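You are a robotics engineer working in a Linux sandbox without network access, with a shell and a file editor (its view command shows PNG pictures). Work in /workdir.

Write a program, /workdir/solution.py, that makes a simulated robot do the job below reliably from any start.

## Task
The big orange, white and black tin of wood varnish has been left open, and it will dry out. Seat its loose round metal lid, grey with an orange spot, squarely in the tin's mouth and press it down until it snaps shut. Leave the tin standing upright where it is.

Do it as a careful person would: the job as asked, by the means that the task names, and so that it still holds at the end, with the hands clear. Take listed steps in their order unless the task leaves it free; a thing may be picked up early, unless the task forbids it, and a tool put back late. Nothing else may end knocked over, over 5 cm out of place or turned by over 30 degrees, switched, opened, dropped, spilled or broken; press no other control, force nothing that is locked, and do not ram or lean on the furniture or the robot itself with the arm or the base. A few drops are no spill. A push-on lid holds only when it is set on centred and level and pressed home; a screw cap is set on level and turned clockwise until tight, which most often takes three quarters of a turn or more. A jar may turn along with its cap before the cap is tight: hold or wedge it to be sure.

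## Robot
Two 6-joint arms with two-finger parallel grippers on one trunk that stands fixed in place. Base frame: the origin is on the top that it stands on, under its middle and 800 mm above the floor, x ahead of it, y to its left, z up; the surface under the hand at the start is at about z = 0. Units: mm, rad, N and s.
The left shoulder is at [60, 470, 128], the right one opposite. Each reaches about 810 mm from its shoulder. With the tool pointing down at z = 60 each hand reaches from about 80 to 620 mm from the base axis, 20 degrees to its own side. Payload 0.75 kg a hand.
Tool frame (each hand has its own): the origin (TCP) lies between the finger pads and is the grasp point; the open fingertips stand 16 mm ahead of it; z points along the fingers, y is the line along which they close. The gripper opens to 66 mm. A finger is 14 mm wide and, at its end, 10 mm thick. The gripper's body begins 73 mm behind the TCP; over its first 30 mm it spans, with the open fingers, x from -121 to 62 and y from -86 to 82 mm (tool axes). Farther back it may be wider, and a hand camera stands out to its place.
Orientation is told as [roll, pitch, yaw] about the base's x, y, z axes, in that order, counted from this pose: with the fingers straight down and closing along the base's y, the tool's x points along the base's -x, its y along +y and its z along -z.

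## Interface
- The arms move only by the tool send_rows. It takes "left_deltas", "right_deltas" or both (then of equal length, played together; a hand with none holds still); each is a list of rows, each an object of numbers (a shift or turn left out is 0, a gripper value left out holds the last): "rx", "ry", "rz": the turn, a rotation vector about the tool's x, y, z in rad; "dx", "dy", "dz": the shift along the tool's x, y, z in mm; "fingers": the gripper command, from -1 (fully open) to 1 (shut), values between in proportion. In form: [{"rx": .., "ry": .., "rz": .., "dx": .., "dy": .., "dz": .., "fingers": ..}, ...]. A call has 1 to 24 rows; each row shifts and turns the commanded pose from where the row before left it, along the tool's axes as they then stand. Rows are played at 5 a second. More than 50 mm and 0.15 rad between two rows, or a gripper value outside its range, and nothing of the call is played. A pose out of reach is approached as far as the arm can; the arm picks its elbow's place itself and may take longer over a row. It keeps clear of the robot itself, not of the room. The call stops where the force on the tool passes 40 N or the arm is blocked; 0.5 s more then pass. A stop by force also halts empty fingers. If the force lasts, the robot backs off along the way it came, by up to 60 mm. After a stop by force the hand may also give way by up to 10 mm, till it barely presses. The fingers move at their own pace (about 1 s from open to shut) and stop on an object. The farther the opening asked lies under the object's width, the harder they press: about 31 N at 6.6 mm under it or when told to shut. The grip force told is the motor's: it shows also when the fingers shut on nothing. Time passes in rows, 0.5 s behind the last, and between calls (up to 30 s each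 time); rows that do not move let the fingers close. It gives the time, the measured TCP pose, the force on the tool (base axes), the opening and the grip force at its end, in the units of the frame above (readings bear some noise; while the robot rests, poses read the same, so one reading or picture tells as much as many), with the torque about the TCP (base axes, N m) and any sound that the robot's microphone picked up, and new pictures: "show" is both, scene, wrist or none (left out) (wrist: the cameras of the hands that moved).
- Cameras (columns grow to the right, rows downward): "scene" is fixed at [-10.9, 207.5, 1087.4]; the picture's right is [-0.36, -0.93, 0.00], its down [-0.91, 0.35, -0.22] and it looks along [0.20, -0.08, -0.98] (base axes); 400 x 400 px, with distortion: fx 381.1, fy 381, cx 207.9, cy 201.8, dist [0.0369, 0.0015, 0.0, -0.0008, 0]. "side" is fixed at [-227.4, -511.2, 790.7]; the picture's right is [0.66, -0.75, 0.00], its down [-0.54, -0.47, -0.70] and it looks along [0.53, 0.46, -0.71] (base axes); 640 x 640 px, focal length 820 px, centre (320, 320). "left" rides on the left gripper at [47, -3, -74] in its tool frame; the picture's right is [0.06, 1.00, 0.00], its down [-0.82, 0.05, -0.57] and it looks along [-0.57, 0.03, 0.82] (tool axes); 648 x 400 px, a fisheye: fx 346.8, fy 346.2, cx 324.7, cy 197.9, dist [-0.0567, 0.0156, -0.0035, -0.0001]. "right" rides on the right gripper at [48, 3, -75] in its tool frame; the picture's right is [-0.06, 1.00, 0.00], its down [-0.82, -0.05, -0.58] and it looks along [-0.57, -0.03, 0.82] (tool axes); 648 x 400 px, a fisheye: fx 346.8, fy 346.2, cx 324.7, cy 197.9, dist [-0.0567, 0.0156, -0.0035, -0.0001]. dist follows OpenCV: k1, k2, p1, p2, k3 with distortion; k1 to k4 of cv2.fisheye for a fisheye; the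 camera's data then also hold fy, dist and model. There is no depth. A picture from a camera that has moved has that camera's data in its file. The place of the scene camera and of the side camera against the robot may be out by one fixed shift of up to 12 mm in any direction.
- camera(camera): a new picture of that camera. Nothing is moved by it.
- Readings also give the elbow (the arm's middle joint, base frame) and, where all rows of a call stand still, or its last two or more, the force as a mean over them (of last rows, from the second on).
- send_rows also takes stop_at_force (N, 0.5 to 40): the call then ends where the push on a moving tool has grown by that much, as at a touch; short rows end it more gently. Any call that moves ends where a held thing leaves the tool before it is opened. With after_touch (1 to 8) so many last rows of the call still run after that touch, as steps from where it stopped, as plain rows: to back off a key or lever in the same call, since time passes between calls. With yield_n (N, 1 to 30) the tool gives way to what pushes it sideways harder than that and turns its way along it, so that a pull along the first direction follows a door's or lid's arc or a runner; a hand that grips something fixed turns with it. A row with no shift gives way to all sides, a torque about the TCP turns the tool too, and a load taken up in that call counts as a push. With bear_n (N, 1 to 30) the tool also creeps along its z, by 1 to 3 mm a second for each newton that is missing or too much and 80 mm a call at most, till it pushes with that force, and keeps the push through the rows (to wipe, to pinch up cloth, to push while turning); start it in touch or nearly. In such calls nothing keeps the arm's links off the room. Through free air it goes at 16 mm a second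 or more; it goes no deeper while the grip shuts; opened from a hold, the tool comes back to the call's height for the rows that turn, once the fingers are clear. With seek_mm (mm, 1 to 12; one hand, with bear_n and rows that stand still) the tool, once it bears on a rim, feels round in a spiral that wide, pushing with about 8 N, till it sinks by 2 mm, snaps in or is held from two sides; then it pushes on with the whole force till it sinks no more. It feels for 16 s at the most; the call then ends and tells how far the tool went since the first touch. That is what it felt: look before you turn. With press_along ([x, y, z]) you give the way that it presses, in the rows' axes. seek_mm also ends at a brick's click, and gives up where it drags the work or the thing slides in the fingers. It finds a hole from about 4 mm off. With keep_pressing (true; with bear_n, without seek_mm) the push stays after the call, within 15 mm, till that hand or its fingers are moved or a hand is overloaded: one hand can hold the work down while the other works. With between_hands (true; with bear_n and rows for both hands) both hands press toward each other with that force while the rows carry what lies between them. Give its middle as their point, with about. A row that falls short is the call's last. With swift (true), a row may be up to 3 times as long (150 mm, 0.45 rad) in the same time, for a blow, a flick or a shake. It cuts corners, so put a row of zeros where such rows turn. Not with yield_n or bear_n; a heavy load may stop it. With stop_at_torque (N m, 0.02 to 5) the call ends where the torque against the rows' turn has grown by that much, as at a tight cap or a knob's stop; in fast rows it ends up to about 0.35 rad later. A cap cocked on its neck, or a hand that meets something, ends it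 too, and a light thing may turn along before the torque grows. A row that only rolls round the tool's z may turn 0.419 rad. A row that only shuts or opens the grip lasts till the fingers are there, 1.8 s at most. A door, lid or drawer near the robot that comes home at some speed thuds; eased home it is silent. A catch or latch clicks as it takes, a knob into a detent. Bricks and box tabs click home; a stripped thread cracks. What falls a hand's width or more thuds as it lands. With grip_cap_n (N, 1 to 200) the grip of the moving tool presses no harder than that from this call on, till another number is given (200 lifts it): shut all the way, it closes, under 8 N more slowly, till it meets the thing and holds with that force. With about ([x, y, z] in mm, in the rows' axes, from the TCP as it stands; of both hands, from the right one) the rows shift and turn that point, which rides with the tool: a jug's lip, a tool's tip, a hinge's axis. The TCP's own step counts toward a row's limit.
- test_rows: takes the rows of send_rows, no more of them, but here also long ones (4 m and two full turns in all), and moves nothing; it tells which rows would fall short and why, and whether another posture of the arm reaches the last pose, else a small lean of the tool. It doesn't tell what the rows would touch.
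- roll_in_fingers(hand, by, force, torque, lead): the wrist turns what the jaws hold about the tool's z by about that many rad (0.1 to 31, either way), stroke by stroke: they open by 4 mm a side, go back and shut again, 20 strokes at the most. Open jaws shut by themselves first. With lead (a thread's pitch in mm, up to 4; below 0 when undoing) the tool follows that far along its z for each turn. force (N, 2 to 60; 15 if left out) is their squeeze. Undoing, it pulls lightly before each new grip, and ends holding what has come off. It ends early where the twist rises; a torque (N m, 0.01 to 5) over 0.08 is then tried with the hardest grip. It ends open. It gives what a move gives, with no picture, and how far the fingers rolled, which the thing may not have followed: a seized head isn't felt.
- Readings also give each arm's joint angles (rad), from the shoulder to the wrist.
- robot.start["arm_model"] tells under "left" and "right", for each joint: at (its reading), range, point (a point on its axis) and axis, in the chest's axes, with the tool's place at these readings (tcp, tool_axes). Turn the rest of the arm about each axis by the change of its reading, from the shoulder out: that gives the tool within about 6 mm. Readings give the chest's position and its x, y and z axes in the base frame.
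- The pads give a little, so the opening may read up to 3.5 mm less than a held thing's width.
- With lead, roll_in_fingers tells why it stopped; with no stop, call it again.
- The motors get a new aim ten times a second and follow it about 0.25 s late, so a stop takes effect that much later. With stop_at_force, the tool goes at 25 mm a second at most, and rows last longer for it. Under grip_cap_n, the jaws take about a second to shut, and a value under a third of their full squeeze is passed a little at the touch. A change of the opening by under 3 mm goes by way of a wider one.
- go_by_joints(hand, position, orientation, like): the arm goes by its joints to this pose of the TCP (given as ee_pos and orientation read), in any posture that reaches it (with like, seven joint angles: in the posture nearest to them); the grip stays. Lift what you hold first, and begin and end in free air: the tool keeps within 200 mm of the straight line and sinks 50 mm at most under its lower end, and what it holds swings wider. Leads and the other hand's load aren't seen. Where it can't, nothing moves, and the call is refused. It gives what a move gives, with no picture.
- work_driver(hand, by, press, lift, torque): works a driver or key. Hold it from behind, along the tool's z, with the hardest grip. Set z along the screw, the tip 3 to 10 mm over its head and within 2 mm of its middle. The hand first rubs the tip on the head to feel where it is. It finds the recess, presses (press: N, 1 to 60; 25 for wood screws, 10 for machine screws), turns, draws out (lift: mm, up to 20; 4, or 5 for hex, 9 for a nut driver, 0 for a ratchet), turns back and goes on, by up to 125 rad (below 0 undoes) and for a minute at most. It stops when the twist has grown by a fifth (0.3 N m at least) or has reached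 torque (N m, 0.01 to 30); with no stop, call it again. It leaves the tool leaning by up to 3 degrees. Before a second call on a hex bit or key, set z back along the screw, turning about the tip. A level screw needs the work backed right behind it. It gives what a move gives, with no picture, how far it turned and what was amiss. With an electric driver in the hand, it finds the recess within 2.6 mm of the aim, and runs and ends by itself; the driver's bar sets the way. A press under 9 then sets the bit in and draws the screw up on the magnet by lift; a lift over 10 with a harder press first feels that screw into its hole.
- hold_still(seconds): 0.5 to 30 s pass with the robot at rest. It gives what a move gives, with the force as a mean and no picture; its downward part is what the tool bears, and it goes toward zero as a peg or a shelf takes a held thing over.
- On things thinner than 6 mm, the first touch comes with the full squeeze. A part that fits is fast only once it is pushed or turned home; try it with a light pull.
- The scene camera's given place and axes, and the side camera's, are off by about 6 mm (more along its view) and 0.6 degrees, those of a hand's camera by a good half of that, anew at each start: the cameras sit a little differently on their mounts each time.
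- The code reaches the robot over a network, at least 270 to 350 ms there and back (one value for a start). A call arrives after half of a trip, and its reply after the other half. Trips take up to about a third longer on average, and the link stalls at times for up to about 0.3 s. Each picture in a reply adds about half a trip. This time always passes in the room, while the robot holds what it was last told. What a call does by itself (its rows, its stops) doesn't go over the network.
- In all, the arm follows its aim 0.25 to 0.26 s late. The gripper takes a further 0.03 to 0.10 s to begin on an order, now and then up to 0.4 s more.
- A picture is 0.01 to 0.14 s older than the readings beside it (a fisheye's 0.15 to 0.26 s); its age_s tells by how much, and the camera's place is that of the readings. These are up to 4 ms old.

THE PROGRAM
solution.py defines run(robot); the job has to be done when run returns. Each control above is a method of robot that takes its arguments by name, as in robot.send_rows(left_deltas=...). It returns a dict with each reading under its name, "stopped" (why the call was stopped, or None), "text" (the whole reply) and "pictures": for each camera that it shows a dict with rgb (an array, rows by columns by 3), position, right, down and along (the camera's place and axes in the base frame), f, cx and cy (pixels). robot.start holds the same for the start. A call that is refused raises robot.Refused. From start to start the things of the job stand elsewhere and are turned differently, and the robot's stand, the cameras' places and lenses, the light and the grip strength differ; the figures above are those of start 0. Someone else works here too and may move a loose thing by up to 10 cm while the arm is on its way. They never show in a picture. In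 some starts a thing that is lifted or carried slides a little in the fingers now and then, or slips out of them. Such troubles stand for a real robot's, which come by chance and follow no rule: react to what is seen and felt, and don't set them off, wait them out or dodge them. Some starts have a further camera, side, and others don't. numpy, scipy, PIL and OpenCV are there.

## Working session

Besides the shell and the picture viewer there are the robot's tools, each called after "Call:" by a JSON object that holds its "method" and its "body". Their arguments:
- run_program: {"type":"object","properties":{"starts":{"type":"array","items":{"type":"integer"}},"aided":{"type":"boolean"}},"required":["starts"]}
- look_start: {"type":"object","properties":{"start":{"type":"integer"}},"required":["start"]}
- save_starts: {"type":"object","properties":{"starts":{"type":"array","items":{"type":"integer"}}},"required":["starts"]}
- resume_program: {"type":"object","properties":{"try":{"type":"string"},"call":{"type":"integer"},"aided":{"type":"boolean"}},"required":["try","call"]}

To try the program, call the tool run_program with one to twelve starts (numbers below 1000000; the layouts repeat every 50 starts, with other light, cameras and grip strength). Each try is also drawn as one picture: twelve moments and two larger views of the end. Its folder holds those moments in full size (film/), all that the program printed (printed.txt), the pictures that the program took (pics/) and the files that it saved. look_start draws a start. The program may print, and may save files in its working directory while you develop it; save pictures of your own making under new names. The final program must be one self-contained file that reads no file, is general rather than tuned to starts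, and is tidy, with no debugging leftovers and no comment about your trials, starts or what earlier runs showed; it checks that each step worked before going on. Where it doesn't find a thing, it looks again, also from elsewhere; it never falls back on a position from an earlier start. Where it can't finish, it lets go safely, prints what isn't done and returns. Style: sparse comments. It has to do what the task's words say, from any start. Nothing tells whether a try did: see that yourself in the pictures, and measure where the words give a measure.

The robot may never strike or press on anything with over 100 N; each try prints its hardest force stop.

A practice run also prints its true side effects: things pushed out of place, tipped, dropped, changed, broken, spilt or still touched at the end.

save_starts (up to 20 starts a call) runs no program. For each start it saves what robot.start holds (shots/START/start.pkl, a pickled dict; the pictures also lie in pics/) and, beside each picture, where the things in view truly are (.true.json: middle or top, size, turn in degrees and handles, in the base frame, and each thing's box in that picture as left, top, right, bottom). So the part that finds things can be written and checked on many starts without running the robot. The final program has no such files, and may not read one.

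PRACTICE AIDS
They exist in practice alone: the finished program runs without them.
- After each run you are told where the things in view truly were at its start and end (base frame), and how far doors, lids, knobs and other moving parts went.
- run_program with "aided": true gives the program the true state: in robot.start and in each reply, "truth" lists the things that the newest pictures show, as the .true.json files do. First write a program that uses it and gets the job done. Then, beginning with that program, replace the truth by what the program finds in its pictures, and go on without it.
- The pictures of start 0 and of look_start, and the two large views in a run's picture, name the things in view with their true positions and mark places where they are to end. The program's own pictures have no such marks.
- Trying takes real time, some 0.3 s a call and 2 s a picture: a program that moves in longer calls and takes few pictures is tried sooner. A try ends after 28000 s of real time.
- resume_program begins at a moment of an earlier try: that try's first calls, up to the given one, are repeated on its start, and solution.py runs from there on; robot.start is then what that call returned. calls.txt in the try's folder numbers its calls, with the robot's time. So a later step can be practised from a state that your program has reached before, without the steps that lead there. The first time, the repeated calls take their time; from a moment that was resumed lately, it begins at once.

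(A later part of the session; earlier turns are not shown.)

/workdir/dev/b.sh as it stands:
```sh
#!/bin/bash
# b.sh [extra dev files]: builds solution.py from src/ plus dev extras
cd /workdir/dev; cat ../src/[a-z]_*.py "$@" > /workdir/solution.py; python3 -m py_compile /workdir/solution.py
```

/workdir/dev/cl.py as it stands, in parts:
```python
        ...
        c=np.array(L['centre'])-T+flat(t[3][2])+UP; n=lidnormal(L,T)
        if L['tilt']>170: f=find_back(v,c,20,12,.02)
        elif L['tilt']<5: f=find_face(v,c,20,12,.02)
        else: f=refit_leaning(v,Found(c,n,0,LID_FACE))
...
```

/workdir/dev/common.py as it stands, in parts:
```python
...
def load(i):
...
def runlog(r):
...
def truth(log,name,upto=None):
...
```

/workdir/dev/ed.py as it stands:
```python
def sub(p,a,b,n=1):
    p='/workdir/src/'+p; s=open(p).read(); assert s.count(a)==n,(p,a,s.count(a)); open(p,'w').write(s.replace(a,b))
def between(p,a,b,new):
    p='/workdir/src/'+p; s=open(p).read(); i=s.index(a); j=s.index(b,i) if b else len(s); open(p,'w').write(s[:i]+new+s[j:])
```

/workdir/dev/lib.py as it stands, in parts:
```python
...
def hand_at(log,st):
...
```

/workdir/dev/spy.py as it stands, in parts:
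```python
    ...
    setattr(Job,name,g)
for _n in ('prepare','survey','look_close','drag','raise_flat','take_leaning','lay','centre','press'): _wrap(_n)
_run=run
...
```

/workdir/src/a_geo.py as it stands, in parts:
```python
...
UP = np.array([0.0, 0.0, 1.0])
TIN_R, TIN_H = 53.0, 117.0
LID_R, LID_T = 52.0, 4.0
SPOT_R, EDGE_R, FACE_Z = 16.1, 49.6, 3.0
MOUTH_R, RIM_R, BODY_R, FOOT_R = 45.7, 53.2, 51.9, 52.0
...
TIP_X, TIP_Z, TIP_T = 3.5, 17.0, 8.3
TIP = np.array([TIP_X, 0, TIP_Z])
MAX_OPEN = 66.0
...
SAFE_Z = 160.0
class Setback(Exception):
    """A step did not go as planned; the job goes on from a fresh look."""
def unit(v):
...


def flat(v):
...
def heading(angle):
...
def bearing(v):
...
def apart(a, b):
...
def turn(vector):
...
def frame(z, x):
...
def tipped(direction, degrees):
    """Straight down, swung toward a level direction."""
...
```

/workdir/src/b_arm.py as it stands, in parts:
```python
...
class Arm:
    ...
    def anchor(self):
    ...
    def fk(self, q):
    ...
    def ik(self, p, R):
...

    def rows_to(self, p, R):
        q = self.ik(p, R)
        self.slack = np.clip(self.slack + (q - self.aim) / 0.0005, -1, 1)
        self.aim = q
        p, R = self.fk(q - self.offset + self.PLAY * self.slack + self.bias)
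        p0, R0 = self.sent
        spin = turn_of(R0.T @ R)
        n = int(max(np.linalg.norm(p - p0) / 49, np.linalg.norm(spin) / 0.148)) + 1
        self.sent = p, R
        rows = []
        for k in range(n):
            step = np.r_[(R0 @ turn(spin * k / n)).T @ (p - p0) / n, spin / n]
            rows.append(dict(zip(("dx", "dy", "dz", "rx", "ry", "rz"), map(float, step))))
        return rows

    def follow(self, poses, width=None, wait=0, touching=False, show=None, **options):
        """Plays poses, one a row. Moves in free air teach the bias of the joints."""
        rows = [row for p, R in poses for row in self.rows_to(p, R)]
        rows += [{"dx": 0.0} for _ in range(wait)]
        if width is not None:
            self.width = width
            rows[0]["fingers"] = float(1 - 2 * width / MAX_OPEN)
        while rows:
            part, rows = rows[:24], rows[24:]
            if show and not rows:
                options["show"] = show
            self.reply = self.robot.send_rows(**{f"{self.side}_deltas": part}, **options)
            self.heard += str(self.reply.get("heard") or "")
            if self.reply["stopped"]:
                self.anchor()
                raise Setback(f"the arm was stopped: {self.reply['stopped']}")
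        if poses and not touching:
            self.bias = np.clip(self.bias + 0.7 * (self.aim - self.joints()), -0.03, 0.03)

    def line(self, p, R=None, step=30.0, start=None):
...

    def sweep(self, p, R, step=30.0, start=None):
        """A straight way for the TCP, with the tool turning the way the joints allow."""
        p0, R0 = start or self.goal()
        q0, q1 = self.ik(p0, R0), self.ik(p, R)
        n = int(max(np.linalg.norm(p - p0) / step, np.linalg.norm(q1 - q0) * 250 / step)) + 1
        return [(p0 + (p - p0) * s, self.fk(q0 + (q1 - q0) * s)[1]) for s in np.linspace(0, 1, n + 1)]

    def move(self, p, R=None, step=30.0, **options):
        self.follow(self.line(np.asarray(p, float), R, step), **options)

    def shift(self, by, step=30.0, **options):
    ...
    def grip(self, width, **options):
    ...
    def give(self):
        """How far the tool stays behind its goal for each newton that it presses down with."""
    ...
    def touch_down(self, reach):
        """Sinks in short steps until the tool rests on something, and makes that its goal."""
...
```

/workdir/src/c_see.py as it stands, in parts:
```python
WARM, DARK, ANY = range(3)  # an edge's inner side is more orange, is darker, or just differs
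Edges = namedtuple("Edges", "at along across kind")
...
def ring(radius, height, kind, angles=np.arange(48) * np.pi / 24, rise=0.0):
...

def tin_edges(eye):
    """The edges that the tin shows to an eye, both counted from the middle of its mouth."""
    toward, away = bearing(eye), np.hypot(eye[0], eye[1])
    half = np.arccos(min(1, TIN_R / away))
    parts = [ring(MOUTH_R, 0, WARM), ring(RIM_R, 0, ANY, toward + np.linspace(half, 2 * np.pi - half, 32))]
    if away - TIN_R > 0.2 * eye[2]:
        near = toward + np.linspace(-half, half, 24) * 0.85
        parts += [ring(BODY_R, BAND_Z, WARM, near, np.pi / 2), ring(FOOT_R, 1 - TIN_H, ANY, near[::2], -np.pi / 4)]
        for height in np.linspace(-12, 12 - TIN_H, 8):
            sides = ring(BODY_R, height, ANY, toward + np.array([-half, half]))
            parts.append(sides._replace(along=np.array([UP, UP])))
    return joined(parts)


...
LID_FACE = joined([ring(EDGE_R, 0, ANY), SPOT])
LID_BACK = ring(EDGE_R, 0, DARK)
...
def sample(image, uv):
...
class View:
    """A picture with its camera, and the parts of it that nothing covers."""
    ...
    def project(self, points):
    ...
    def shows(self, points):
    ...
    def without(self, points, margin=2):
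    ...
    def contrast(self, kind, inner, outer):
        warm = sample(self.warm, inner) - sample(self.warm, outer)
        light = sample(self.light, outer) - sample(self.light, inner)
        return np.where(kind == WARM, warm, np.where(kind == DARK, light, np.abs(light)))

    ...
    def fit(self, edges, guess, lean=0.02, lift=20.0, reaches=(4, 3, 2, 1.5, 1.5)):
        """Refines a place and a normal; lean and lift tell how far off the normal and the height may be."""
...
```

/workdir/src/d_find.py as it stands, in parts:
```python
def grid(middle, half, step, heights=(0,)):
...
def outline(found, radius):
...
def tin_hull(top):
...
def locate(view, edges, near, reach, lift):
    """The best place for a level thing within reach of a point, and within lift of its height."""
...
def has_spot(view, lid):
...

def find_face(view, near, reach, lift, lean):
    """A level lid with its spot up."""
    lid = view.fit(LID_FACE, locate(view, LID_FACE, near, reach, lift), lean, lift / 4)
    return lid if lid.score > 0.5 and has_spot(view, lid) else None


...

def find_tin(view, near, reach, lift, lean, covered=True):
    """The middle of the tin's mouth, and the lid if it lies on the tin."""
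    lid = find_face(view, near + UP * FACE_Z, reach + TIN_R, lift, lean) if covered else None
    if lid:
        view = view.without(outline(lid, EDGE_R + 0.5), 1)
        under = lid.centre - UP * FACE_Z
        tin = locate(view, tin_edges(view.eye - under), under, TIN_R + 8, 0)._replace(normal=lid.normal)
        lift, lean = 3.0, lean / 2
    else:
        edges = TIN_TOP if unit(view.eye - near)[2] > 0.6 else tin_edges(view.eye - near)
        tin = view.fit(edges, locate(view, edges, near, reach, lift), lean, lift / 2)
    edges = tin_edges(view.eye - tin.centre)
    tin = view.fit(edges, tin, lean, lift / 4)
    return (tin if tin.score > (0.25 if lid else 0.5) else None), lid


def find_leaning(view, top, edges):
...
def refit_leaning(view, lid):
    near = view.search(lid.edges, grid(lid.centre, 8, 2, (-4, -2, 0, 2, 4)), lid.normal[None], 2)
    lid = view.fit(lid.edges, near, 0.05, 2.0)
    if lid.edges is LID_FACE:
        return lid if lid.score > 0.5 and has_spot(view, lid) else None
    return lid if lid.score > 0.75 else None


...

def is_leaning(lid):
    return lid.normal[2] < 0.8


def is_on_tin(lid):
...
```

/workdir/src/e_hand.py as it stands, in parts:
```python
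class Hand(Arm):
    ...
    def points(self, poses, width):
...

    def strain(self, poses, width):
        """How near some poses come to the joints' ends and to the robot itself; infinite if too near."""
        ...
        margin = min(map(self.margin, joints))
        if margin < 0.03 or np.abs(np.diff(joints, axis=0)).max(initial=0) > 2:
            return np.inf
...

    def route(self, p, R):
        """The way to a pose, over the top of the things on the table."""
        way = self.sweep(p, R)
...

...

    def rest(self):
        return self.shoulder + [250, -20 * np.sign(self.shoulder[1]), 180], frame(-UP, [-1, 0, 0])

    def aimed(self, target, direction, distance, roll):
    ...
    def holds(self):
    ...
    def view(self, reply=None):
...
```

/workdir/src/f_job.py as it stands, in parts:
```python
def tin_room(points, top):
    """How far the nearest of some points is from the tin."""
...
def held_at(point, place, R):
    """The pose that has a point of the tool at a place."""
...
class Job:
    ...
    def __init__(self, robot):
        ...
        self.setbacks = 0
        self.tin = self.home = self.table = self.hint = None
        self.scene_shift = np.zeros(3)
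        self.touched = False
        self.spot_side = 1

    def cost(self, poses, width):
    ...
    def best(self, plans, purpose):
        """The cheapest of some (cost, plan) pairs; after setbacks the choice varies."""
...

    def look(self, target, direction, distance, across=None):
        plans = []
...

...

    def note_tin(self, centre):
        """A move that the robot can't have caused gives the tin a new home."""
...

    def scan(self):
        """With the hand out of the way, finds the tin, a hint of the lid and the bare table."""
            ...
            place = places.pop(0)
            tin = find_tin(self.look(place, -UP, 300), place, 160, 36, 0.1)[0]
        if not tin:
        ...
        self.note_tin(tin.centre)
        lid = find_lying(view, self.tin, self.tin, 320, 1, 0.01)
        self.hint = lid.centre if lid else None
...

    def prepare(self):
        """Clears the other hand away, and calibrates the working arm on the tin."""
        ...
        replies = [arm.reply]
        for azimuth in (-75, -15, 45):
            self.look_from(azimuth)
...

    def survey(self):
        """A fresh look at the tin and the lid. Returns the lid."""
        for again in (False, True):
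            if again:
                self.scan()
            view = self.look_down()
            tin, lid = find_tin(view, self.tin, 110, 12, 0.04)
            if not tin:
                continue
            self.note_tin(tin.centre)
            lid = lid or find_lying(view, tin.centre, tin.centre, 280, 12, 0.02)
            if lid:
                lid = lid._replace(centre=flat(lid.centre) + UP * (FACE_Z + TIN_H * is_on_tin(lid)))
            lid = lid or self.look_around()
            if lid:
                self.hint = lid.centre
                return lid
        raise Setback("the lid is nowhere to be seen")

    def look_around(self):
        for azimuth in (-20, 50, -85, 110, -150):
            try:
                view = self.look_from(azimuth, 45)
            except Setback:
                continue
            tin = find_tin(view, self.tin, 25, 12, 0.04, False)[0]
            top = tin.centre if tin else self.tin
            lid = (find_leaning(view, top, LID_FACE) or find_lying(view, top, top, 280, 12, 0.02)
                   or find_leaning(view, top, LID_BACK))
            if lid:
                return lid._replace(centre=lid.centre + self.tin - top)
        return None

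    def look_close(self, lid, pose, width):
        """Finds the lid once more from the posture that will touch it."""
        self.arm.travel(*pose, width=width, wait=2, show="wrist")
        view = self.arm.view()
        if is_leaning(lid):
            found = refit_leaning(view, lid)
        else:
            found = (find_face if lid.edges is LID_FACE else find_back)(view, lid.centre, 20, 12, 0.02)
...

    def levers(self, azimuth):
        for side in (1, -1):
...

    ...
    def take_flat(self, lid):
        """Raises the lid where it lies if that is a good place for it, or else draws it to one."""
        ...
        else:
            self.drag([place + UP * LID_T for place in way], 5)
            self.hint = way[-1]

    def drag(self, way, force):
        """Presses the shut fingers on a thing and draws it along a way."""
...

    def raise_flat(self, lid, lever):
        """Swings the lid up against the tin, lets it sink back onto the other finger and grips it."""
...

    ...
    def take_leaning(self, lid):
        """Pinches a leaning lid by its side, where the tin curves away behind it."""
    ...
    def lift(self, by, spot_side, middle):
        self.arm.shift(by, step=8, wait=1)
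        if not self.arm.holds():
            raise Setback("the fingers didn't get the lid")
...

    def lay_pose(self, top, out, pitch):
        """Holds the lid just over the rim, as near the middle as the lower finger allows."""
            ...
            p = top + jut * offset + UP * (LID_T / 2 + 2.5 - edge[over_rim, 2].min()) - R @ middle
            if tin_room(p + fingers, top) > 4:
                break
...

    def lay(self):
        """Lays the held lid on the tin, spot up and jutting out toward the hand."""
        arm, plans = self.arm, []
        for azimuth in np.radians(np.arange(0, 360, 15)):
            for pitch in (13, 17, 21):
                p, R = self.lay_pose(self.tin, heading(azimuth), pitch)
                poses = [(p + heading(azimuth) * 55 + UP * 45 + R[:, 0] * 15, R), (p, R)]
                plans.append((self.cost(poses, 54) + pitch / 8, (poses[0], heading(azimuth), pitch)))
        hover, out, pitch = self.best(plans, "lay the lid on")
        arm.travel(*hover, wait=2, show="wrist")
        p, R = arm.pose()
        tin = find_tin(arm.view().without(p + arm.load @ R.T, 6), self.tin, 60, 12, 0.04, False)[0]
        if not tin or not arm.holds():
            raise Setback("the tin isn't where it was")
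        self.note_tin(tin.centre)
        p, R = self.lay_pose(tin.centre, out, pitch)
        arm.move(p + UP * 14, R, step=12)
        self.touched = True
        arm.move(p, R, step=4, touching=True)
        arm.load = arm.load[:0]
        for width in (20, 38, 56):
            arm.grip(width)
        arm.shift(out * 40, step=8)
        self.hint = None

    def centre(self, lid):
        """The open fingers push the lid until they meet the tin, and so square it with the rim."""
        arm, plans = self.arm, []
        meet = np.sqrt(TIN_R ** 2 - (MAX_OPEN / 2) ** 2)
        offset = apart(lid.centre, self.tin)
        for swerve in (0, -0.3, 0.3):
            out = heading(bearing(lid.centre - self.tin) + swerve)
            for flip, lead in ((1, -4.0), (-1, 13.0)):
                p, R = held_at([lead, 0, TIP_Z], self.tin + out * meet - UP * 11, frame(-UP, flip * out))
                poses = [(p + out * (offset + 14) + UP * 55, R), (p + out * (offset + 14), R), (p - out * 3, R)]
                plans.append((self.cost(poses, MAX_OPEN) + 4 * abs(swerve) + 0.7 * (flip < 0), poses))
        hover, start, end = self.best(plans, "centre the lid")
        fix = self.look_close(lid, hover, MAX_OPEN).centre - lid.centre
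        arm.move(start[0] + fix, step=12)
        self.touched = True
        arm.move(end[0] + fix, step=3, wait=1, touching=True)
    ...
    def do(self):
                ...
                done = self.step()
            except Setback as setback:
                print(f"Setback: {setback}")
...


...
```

```bash
cd /workdir/dev
cat > p.py <<'EOF'
from ed import *
# arm
sub('b_arm.py','''    def rows_to(self, p, R):
        q = self.ik(p, R)
''','''    def nearest(self, p, R):
        """The joints for a pose; where they run out, the tool tilts instead."""
        for _ in range(6):
            q = np.clip(self.ik(p, R), self.LOW + self.offset.clip(0), self.HIGH + self.offset.clip(None, 0))
            R = self.fk(q)[1]
        return q

    def rows_to(self, p, R):
        q = self.nearest(p, R)
''')
sub('b_arm.py','''            if self.reply["stopped"]:
                self.anchor()
                raise Setback(f"the arm was stopped: {self.reply['stopped']}")
''','''            if self.reply["stopped"] or "out of reach" in self.reply["text"]:
                self.anchor()
                raise Setback(f"the arm was stopped: {self.reply['stopped'] or 'out of reach'}")
''')
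between('b_arm.py','    def sweep(','    def move(','')
between('e_hand.py','    def route(','    def rest(','''    def lacking(self, pose):
        return max(0, SAFE_Z - self.points([pose], MAX_OPEN)[..., 2].min())

    def raised(self, p, R):
        return p + UP * self.lacking((p, R)), R

    def sweep(self, p, R):
        """The way to a pose by the joints, over the top of the things on the table."""
        goal, way = self.nearest(p, R), []
        for s in np.linspace(0, 1, int(np.linalg.norm(goal - self.aim) / 0.11) + 2)[1:]:
            q = self.aim + (goal - self.aim) * s
            for _ in range(3):
                q[:3] += (self.ik(*self.raised(*self.fk(q))) - q)[:3] * 0.7
            way.append(self.fk(q))
        return way

    def travel(self, p, R, width=None, **options):
        if self.lacking(self.goal()) > 5:
            self.move(*self.raised(*self.goal()), step=20)
        above = self.raised(p, R)
        if not np.isfinite(self.strain(self.sweep(*above), self.width, -0.1)):
            self.follow(self.sweep(*self.rest()))
        self.follow(self.sweep(*above) + self.line(p, R, 12, above), width, **options)

''')
sub('e_hand.py','def strain(self, poses, width):','def strain(self, poses, width, least=0.03):')
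sub('e_hand.py','if margin < 0.03 or','if margin < least or')
# vision
sub('c_see.py','''WARM, DARK, ANY = range(3)  # an edge's inner side is more orange, is darker, or just differs''',
'''WARM, DARK, EITHER, ANY = range(4)  # an edge's inner side is more orange, darker, one of these, or just differs''')
sub('c_see.py','return np.where(kind == WARM, warm, np.where(kind == DARK, light, np.abs(light)))',
'return np.choose(kind, [warm, light, np.maximum(warm, light / 2), np.abs(light)])')
sub('c_see.py','def tin_edges(eye):','def tin_edges(eye, mouth=WARM):')
sub('c_see.py','parts = [ring(MOUTH_R, 0, WARM), ring(RIM_R, 0, ANY, toward','parts = [ring(MOUTH_R, 0, mouth), ring(RIM_R, 0, ANY, toward')
sub('d_find.py','tin = locate(view, tin_edges(view.eye - under), under,','tin = locate(view, tin_edges(view.eye - under, EITHER), under,')
sub('d_find.py','edges = tin_edges(view.eye - tin.centre)\n','edges = tin_edges(view.eye - tin.centre, EITHER if lid else WARM)\n')
EOF
python3 p.py; cat > t5.py <<'EOF'
from lib import *
# tin under lid in all logged overhead surveys
import sys
for r in sorted(glob.glob('../runs/01[89]_*'))+sorted(glob.glob('../runs/0[2-9]*')):
    r=r.split('/')[-1]
    try: log,tags=runlog(r)
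    except Exception: continue
    for t in [t for t in tags if t[0]=='survey']:
        i=t[2]; L=truth(log,'lid',i+1); T=truth(log,'wood varnish tin',i+1)
        if not L or L['centre'][2]<110 or 'right' not in log[i]['pictures']: continue
        H=hand_at(log,t[3]); v=H.view(log[i]); tin,lid=find_tin(v,t[3][2],110,12,.04)
        d=(np.array(L['centre'])-T['centre'])[:2]
        print(r,i,d,((lid.centre-tin.centre)[:2]-d,'%.2f'%tin.score) if tin and lid else None)
EOF
python3 t5.py; cat l12.py
```

```text
018_start44 11 [ 2. -8.] (array([-0.7,  1.2]), '0.63')
018_start44 17 [ 2. -2.] (array([-0.3,  1.7]), '0.66')
018_start44 26 [0. 0.] (array([-0.8,  0.3]), '0.73')
019_start18 36 [14. -9.] (array([-1.3,  1. ]), '0.80')
019_start18 42 [ 6. -5.] (array([-1. ,  1.2]), '0.45')
019_start18 47 [1. 0.] (array([-1. ,  0.3]), '0.75')
019_start18 55 [1. 0.] (array([-1.3,  1.2]), '0.60')
019_start18 62 [1. 0.] (array([-0.6,  0.7]), '0.70')
019_start18 70 [1. 0.] (array([-0.6,  1. ]), '0.73')
019_start18 78 [1. 0.] (array([-0.7,  0.9]), '0.75')
019_start18 86 [1. 0.] (array([-0.7,  1. ]), '0.72')
019_start7 44 [ 16. -20.] (array([-2.2,  2.1]), '0.89')
019_start7 49 [ 0. -1.] (array([-0.7,  0.8]), '0.73')
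019_start7 57 [0. 0.] (array([ 0.2, -0.4]), '0.73')
019_start7 65 [0. 0.] (array([-1.2,  0.1]), '0.77')
019_start7 72 [0. 0.] (array([0.5, 0.3]), '0.77')
019_start7 80 [0. 0.] (array([-0.2, -0.5]), '0.65')
019_start7 88 [0. 0.] (array([-0.6,  0.7]), '0.71')
from lib import *
for i in range(60):
    s,th=load(i); p=s['pictures']['scene']; t=flat(th['wood varnish tin']['centre'])+UP*117
    t0=time.time(); v=View(p); near=np.array([250,-100,117.])
    f,l=find_tin(v,near,380,1,.01,False); m='%d '%i
    if not f: f,l=find_tin(v,near,380,1,.01,True); m+='cov '
    m+=('tin %.2f %s'%(f.score,f.centre-t) if f else 'NO TIN')+(' top %.2f %s'%(l.score,l.centre-t) if l else '')
    if f and not l:
        vt=v.without(tin_hull(f.centre),1); c=flat(f.centre)+UP*3
        l=find_face(vt,c,280,1,.01); k='face'
        if not l: l=find_back(vt,c,280,1,.01); k='back'
        if not l: l=find_leaning(v,f.centre,LID_FACE); k='lean'
        m+=' %s %.2f %s'%(k,l.score,l.centre-flat(f.centre)) if l else ' no lid'
    L=th.get('lid')
    print(m,'| true',(np.array(L['centre'])-flat(t),L['tilt']) if L else '','%.1fs'%(time.time()-t0))
```

```bash
cd /workdir/dev && cat > t6.py <<'EOF'
from lib import *
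for i in range(60):
    s,th=load(i); p=s['pictures']['scene']; t=flat(th['wood varnish tin']['centre'])+UP*117
    v=View(p); near=np.array([250,-100,117.])
    f,l=find_tin(v,near,380,1,.01,False)
    if not f: f,l=find_tin(v,near,380,1,.01,True)
    vt=v.without(tin_hull(f.centre),1); c=flat(f.centre)+UP*3
    if find_face(vt,c,320,1,.01): continue
    lid=vt.fit(LID_BACK,locate(vt,LID_BACK,c,320,1),.01,.25)
    face=vt.project(grid(lid.centre,36,6)); seen=sample(vt.open,face)>.5; w=sample(vt.warm,face)[seen]
    L=th.get('lid'); good=L and apart(np.array(L['centre'])-t,lid.centre-f.centre)<8
    if lid.score>.5 or good: print(i,'TRUE ' if good else 'false','%.2f seen %.2f ptp %.2f med %.2f'%(lid.score,seen.mean(),np.ptp(w),np.median(w)),(lid.centre-f.centre)[:2],L and L['tilt'])
EOF
python3 t6.py
```

```text
2 false 0.92 seen 1.00 ptp 0.12 med -0.90 [149.2  30.4] None
4 TRUE  0.92 seen 1.00 ptp 0.10 med 0.03 [126.   98.6] 180
5 false 0.60 seen 0.84 ptp 0.43 med -0.30 [118.3 294.1] 70
9 false 0.91 seen 0.99 ptp 0.08 med -0.20 [  75.9 -114.2] None
11 TRUE  0.90 seen 0.93 ptp 0.13 med -0.15 [  78.3 -111.7] 180
13 false 0.62 seen 1.00 ptp 1.19 med -0.33 [178.9 184.1] None
14 false 0.59 seen 1.00 ptp 0.22 med -0.25 [-267.1   53.6] None
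16 TRUE  0.91 seen 1.00 ptp 0.08 med 0.01 [111.7 -83.4] 180
20 false 0.55 seen 0.25 ptp 0.07 med 0.01 [-106.6 -234.8] None
22 false 0.71 seen 0.24 ptp 0.21 med -0.32 [ 81.7 112.2] 0
23 false 0.92 seen 1.00 ptp 0.12 med -0.17 [144.3 -29.2] None
31 TRUE  0.92 seen 1.00 ptp 0.07 med -0.09 [157.   22.3] 180
34 TRUE  0.92 seen 1.00 ptp 0.10 med -0.02 [   8.3 -149.7] 180
37 TRUE  0.92 seen 1.00 ptp 0.08 med -0.12 [144.4 -34.2] 180
43 false 0.54 seen 1.00 ptp 0.92 med 0.00 [260.1 -70.1] 83Traceback (most recent call last):
  File "/workdir/dev/t6.py", line 12, in <module>
    if lid.score>.5 or good: print(i,'TRUE ' if good else 'false','%.2f seen %.2f ptp %.2f med %.2f'%(lid.score,seen.mean(),np.ptp(w),np.median(w)),(lid.centre-f.centre)[:2],L and L['tilt'])
                                                                                                                            ~~~~~~^^^
    return _methods._ptp(a, axis=axis, out=out, **kwargs)
           ~~~~~~~~~~~~~^^^^^^^^^^^^^^^^^^^^^^^^^^^^^^^^^
    umr_maximum(a, axis, None, out, keepdims),
    ~~~~~~~~~~~^^^^^^^^^^^^^^^^^^^^^^^^^^^^^^
ValueError: zero-size array to reduction operation maximum which has no identity
```

```bash
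cd /workdir/dev && cat > p.py <<'EOF'
from ed import *
between('d_find.py','def find_face(','def find_tin(','''def is_lid(view, lid):
    if lid.edges is LID_FACE:
        return lid.score > 0.5 and has_spot(view, lid)
    return lid.score > 0.7 and view.shows(outline(lid, 25)).mean() > 0.6 and not has_spot(view, lid)


def find_level(view, edges, near, reach, lift, lean):
    """A level lid with a given side up."""
    lid = view.fit(edges, locate(view, edges, near, reach, lift), lean, lift / 4)
    return lid if is_lid(view, lid) else None


''')
sub('d_find.py','lid = find_face(view, near + UP * FACE_Z, reach + TIN_R, lift, lean) if covered else None','lid = find_level(view, LID_FACE, near + UP * FACE_Z, reach + TIN_R, lift, lean) if covered else None')
between('d_find.py','    if lid.edges is LID_FACE:\n        return lid if lid.score > 0.5 and has_spot','def is_leaning','''    return lid if is_lid(view, lid) else None


def find_lying(view, top, reach, lift, lean):
    """The lid flat on the table, either way up."""
    beside, near = view.without(tin_hull(top), 1), flat(top) + UP * FACE_Z
    return (find_level(beside, LID_FACE, near, reach, lift, lean)
            or find_level(beside, LID_BACK, near, reach, lift, lean))


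''')
f='f_job.py'
between(f,'    def look(self','    def note_tin','''    def look(self, target, sights, across=None):
        """Looks at a place along one of some (direction, distance) lines; the first are the best."""
        plans = []
        for rank, (direction, distance) in enumerate(sights):
            for roll in np.radians(np.arange(0, 360, 20)):
                pose = self.arm.aimed(target, direction, distance, roll)
                askew = 0 if across is None else abs(heading(roll) @ across) / 50
                plans.append((self.cost([pose], MAX_OPEN) + askew + rank, pose))
        self.arm.travel(*self.best(plans, "look"), width=MAX_OPEN, wait=2, show="wrist")
        return self.arm.view()

    def look_down(self):
        other = self.tin if self.hint is None else self.hint
        return self.look(flat(self.tin + other) / 2 + UP * 60, [(-UP, 300), (-UP, 260)], flat(other - self.tin))

    def look_from(self, azimuth, aside=0):
        sights = [(tipped(-heading(azimuth), slant), distance)
                  for slant, distance in ((35, 280), (35, 240), (25, 240), (15, 240))]
        return self.look(flat(self.tin) + heading(azimuth) * aside + UP * 70, sights)

''')
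sub(f,'self.look(place, -UP, 300)','self.look(place, [(-UP, 300), (-UP, 200)])')
sub(f,'find_lying(view, self.tin, self.tin, 320, 1, 0.01)','find_lying(view, self.tin, 320, 1, 0.01)')
sub(f,'for azimuth in (-75, -15, 45):','for azimuth in np.radians([-75, -15, 45]):')
between(f,'    def survey(self)','    def levers(','''    def survey(self):
        """A fresh look at the tin and the lid. Returns the lid."""
        lid = self.find_from_above()
        if not lid:
            self.scan()
            lid = self.find_from_above() or self.look_around()
        if not lid:
            raise Setback("the lid is nowhere to be seen")
        self.hint = lid.centre
        return lid

    def find_from_above(self):
        view = self.look_down()
        tin, lid = find_tin(view, self.tin, 110, 12, 0.04)
        if not tin:
            return None
        self.note_tin(tin.centre)
        lid = lid or find_lying(view, tin.centre, 300, 12, 0.02)
        return lid and lid._replace(centre=flat(lid.centre) + UP * (FACE_Z + TIN_H * is_on_tin(lid)))

    def find_from_side(self, azimuth):
        view = self.look_from(azimuth, 45)
        tin = find_tin(view, self.tin, 25, 12, 0.04, False)[0]
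        top = tin.centre if tin else self.tin
        lid = find_leaning(view, top, LID_FACE) or find_lying(view, top, 300, 12, 0.02)
        lid = lid or find_leaning(view, top, LID_BACK)
        return lid and lid._replace(centre=lid.centre + self.tin - top)

    def look_around(self):
        for azimuth in np.radians([-20, 50, -85, 115, -150]):
            lid = self.find_from_side(azimuth)
            if lid and is_leaning(lid):
                return self.find_from_side(bearing(lid.normal)) or lid
            if lid:
                self.hint = lid.centre
                return self.find_from_above()
        return None

    def look_close(self, lid, pose, width):
        """Finds the lid once more from the posture that will touch it."""
        self.arm.travel(*pose, width=width, wait=2, show="wrist")
        view = self.arm.view()
        found = refit_leaning(view, lid) if is_leaning(lid) else find_level(view, lid.edges, lid.centre, 20, 12, 0.02)
        if not found:
            raise Setback("the lid isn't where it was")
        return found

''')
sub(f,'''            self.drag([place + UP * LID_T for place in way], 5)
            self.hint = way[-1]
''','''            self.drag(lid, [place + UP * LID_T for place in way])
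''')
between(f,'    def drag(self','    def raise_flat','''    def drag(self, lid, way):
        """Presses the shut fingers on the lid and draws it along a way."""
        arm, plans = self.arm, []
        outs = [unit(flat(place - self.tin)) for place in way]
        for lean in (0, 12, 24):
            for roll in np.radians(np.arange(0, 360, 30)):
                turns = [frame(tipped(-out, lean), turn(UP * roll) @ out) for out in outs]
                poses = [held_at(TIP, place, R) for place, R in zip(way, turns)]
                poses = [(p + UP * (LID_T - low), R) for (p, R), low in zip(poses, arm.points(poses, 0)[..., 2].min(1))]
                if tin_room(arm.points(poses, 0), self.tin) > 12:
                    plans.append((self.cost(poses[::4] + poses[-1:], 0) + lean / 40, poses))
        poses = self.best(plans, "draw the lid along")
        p, R = poses[0]
        fix = self.look_close(lid, (p + UP * 110 - R[:, 0] * 10, R), 0).centre - lid.centre
        arm.move(p + fix + UP * 9, step=12)
        arm.touch_down(25)
        fix[2] = arm.goal()[0][2] - p[2] - max(2.5, 5 * arm.give())
        self.touched = True
        arm.follow([(p + fix, R) for p, R in poses], touching=True)
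        arm.shift(UP * 30, step=10)
        self.hint = way[-1]

''')
sub(f,'''        self.arm.shift(by, step=8, wait=1)
''','''        self.taken_at = self.arm.goal()
        self.arm.shift(by, step=8, wait=1)
''')
sub(f,'self.tin = self.home = self.table = self.hint = None','self.tin = self.home = self.table = self.hint = self.taken_at = None')
sub(f,'''        self.touched = False
        self.spot_side = 1''','''        self.touched = self.squared = self.shut = False
        self.spot_side = 1''')
sub(f,'if tin_room(p + fingers, top) > 4:','if tin_room(p + fingers, top) > 10:')
between(f,'    def lay(self)',None,'''    def lay(self):
        """Lays the held lid on the tin, spot up and jutting out toward the hand."""
        arm, plans = self.arm, []
        for azimuth in np.radians(np.arange(0, 360, 15)):
            for pitch in (13, 17, 21):
                p, R = self.lay_pose(self.tin, heading(azimuth), pitch)
                poses = [(p + heading(azimuth) * 60 + UP * 110 + R[:, 0] * 17, R), (p, R)]
                plans.append((self.cost(poses, 54) + pitch / 8, (poses[0], heading(azimuth), pitch)))
        hover, out, pitch = self.best(plans, "lay the lid on")
        arm.travel(*hover, wait=2, show="wrist")
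        p, R = arm.pose()
        tin = find_tin(arm.view().without(p + arm.load @ R.T, 6), self.tin, 120, 12, 0.04, False)[0]
        if not tin:
            self.scan()
        if not tin or not arm.holds():
            raise Setback("the tin isn't where it was" if arm.holds() else "the lid has slipped out")
        self.note_tin(tin.centre)
        p, R = self.lay_pose(tin.centre, out, pitch)
        arm.move(p + UP * 30, R, step=15)
        self.touched, self.squared, self.hint = True, False, None
        for _ in range(3):
            arm.move(p + UP * 12, step=6)
            arm.move(p, step=4, wait=1, touching=True)
            height = arm.pose()[0][2]
            arm.grip(20)
            if arm.pose()[0][2] < height + 2.5:
                return self.let_go(out)
            arm.grip(0)  # the lower finger met the rim
            arm.shift(UP * 12, step=6, touching=True)
            p = p + out * 7
        raise Setback("the rim is in the fingers' way")

    def let_go(self, out):
        self.arm.load = self.arm.load[:0]
        for width in (36, 52):
            self.arm.grip(width)
        self.arm.shift(out * 40, step=8)

    def nudge(self, lid, toward, before, beyond):
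        """The open fingers close in on the rim as a V-block does, and push what they meet on the way."""
        arm, plans = self.arm, []
        meet = np.sqrt(TIN_R ** 2 - (MAX_OPEN / 2) ** 2)
        for swerve in (0, -0.3, 0.3):
            out = -heading(bearing(toward) + swerve)
            for flip, lead in ((1, -4.0), (-1, 13.0)):
                p, R = held_at([lead, 0, TIP_Z], self.tin + out * meet - UP * 11, frame(-UP, flip * out))
                poses = [(p + out * (before + 14) + UP * 55, R), (p + out * (before + 14), R), (p - out * beyond, R)]
                plans.append((self.cost(poses, MAX_OPEN) + 4 * abs(swerve) + 0.7 * (flip < 0), poses))
        hover, start, end = self.best(plans, "push at the rim")
        fix = self.look_close(lid, hover, MAX_OPEN).centre - lid.centre
        arm.move(start[0] + fix, step=10)
        self.touched, self.hint = True, None
        arm.move(end[0] + fix, step=3, wait=1, touching=True)
        arm.shift(unit(start[0] - end[0]) * 14, step=4)

    def press(self, lid):
        arm = self.arm
        poses = [held_at(TIP, lid.centre, frame(-UP, heading(roll))) for roll in np.arange(12) * np.pi / 6]
        p, R = self.best([(self.cost([pose], 0), pose) for pose in poses], "press the lid")
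        fix = self.look_close(lid, (p + UP * 110 - R[:, 0] * 10, R), 0).centre - lid.centre
        arm.move(p + fix + UP * 9, step=12)
        self.touched = True
        arm.touch_down(25)
        rest = arm.goal()[0]
        for force in (14, 20, 26, 32):
            arm.move(rest - UP * force * arm.give(), step=2, wait=1, touching=True)
            if "snap" in arm.heard:
                break
        arm.move(rest + UP * 25, step=6)
        self.shut = "snap" in arm.heard
        if not self.shut:
            self.squared = False
            raise Setback("the lid didn't snap")

    def step(self):
        """Does the next thing that the job needs. Returns True when nothing is left to do."""
        if self.home is None:
            self.prepare()
        if self.carries():
            self.lay()
            return False
        lid = self.survey()
        offset, astray = apart(lid.centre, self.tin), apart(self.tin, self.home)
        if not is_on_tin(lid):
            self.take_leaning(lid) if is_leaning(lid) else self.take_flat(lid)
        elif not self.shut and (offset > 4 or not self.squared):
            self.nudge(lid, self.tin - lid.centre, offset, 3)
            self.squared = True
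        elif not self.shut:
            self.press(lid)
        elif astray > 7:
            self.nudge(lid, self.home - self.tin, 0, astray + 1)
        else:
            return True
        return False

    def carries(self):
        if not self.arm.holds():
            self.arm.load = self.arm.load[:0]
        return len(self.arm.load) > 0

    def back_off(self):
        if self.arm.lacking(self.arm.goal()) > 5:
            self.arm.shift(-self.arm.goal()[1][:, 2] * 35 + UP * 8, step=8, touching=True)

    def withdraw(self):
        """Puts the lid back if it is still in the fingers, and takes the hand away."""
        if self.carries():
            p, R = self.taken_at
            self.arm.travel(p, R)
            self.arm.grip(20)
            self.let_go(-R[:, 2])
        self.arm.travel(*self.arm.rest())

    def attempt(self, action):
        try:
            return action()
        except (Setback, self.robot.Refused) as setback:
            print(f"Setback: {setback}")
            self.setbacks += 1
            if action != self.back_off:
                self.attempt(self.back_off)
            return False

    def do(self):
        done = False
        for _ in range(30):
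            done = self.attempt(self.step)
            if done or self.setbacks > 3:
                break
        self.attempt(self.withdraw)
        if done:
            print("The lid is shut, and the tin stands where it stood.")
        elif self.shut:
            print("The lid is shut. Not done: the tin may stand a little off its place.")
        else:
            print("Not done: the lid is not shut on the tin.")


def run(robot):
    Job(robot).do()
''')
EOF
python3 p.py; sed -i "s/'lay','centre','press'/'lay','nudge','press'/" spy.py; sed -i 's/find_back(v,c,/find_level(v,LID_BACK,c,/; s/find_face(v,c,/find_level(v,LID_FACE,c,/' cl.py; ./b.sh spy.py; cat p1.py
```

```text
from lib import *
# offline plans for every layout
class Stop(Exception): pass
import sys
LEAN={1:(-3,74,67),5:(33,-63,70),25:(61,13,82),29:(7,-74,66),43:(49,-37,83),13:(49,-40,82),14:(45,55,72),20:(50,52,70),45:(62,-5,83)}
for i in [int(a) for a in sys.argv[1:]] or range(50):
    s,th=load(i); J=Job(Rb(s)); v=View(s['pictures']['scene']); t=flat(th['wood varnish tin']['centre'])+UP*117
    if i in(6,8,22,44,49): continue
    f,_=find_tin(v,t,40,1,.01,False); v=View(s['pictures']['scene'],t-f.centre); J.tin=t
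    lid=find_lying(v,t,t,250,1,.01); J.table=Table(v,t,lid); J.arm.aim=J.arm.ik(*J.arm.aimed(flat(t),-UP,360,3.))
    t0=time.time(); costs=[]
    ob=J.best
    def best(plans,purpose):
        plans=list(plans); r=ob(plans,purpose); c=min(p[0] for p in plans)
        if purpose=='raise the lid': print('az %.0f D %.0f -> az %.0f side %d %s cost %.1f'%(np.degrees(bearing(lid.centre-t)),apart(lid.centre,t),np.degrees(bearing(-r[1].toward)),r[1].side,'ready' if r[0] else 'drag',c),end=' | ')
        elif purpose=='draw it along': print('drag cost %.1f lean %.0f'%(c,np.degrees(np.arccos(-r[0][1][2,2]))),end=' | ')
        elif purpose=='pinch the lid': print('pinch cost %.1f'%c,r,end=' | ')
        else: print(purpose,'cost %.1f az %.0f pitch %d'%(c,np.degrees(bearing(r[1])),r[2]),end=' | ')
        return r
    J.best=best
    def stop(*a,**k): raise Stop
    J.arm.travel=stop
    print(i,end=' ')
    try:
        if i in LEAN:
            x,y,ti=LEAN[i]; u=unit([x,y,0]); a=np.radians(ti); n=u*np.sin(a)+UP*np.cos(a)
            J.take_leaning(Found(flat(t)+u*(53+52*np.cos(a))+UP*52*np.sin(a)+n*3,n,1,LID_FACE))
        else: J.take_flat(lid)
    except Stop: pass
    except Setback as e: print(e,end=' | ')
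    J.arm.load=TIP+[-20,0,25]+ring(LID_R,0,ANY).at[:,[0,2,1]]
    for J.spot_side in (1,-1):
        try: J.lay()
        except Stop: pass
        except Setback as e: print(e,end=' | ')
    print('%.1fs'%(time.time()-t0))
```

```bash
cd /workdir/dev && cat > p.py <<'EOF'
from ed import *
f='f_job.py'
sub(f,'(p + UP * 110 - R[:, 0] * 10, R)','(p - R[:, 2] * 120, R)',2)
sub(f,'except (Setback, self.robot.Refused) as setback:','except Setback as setback:')
sub('b_arm.py','''            self.reply = self.robot.send_rows(**{f"{self.side}_deltas": part}, **options)
''','''            try:
                self.reply = self.robot.send_rows(**{f"{self.side}_deltas": part}, **options)
            except self.robot.Refused as refusal:
                self.anchor()
                raise Setback(f"a move was refused: {refusal}")
''')
EOF
python3 p.py; ./b.sh spy.py
```

```text
(no output)
```

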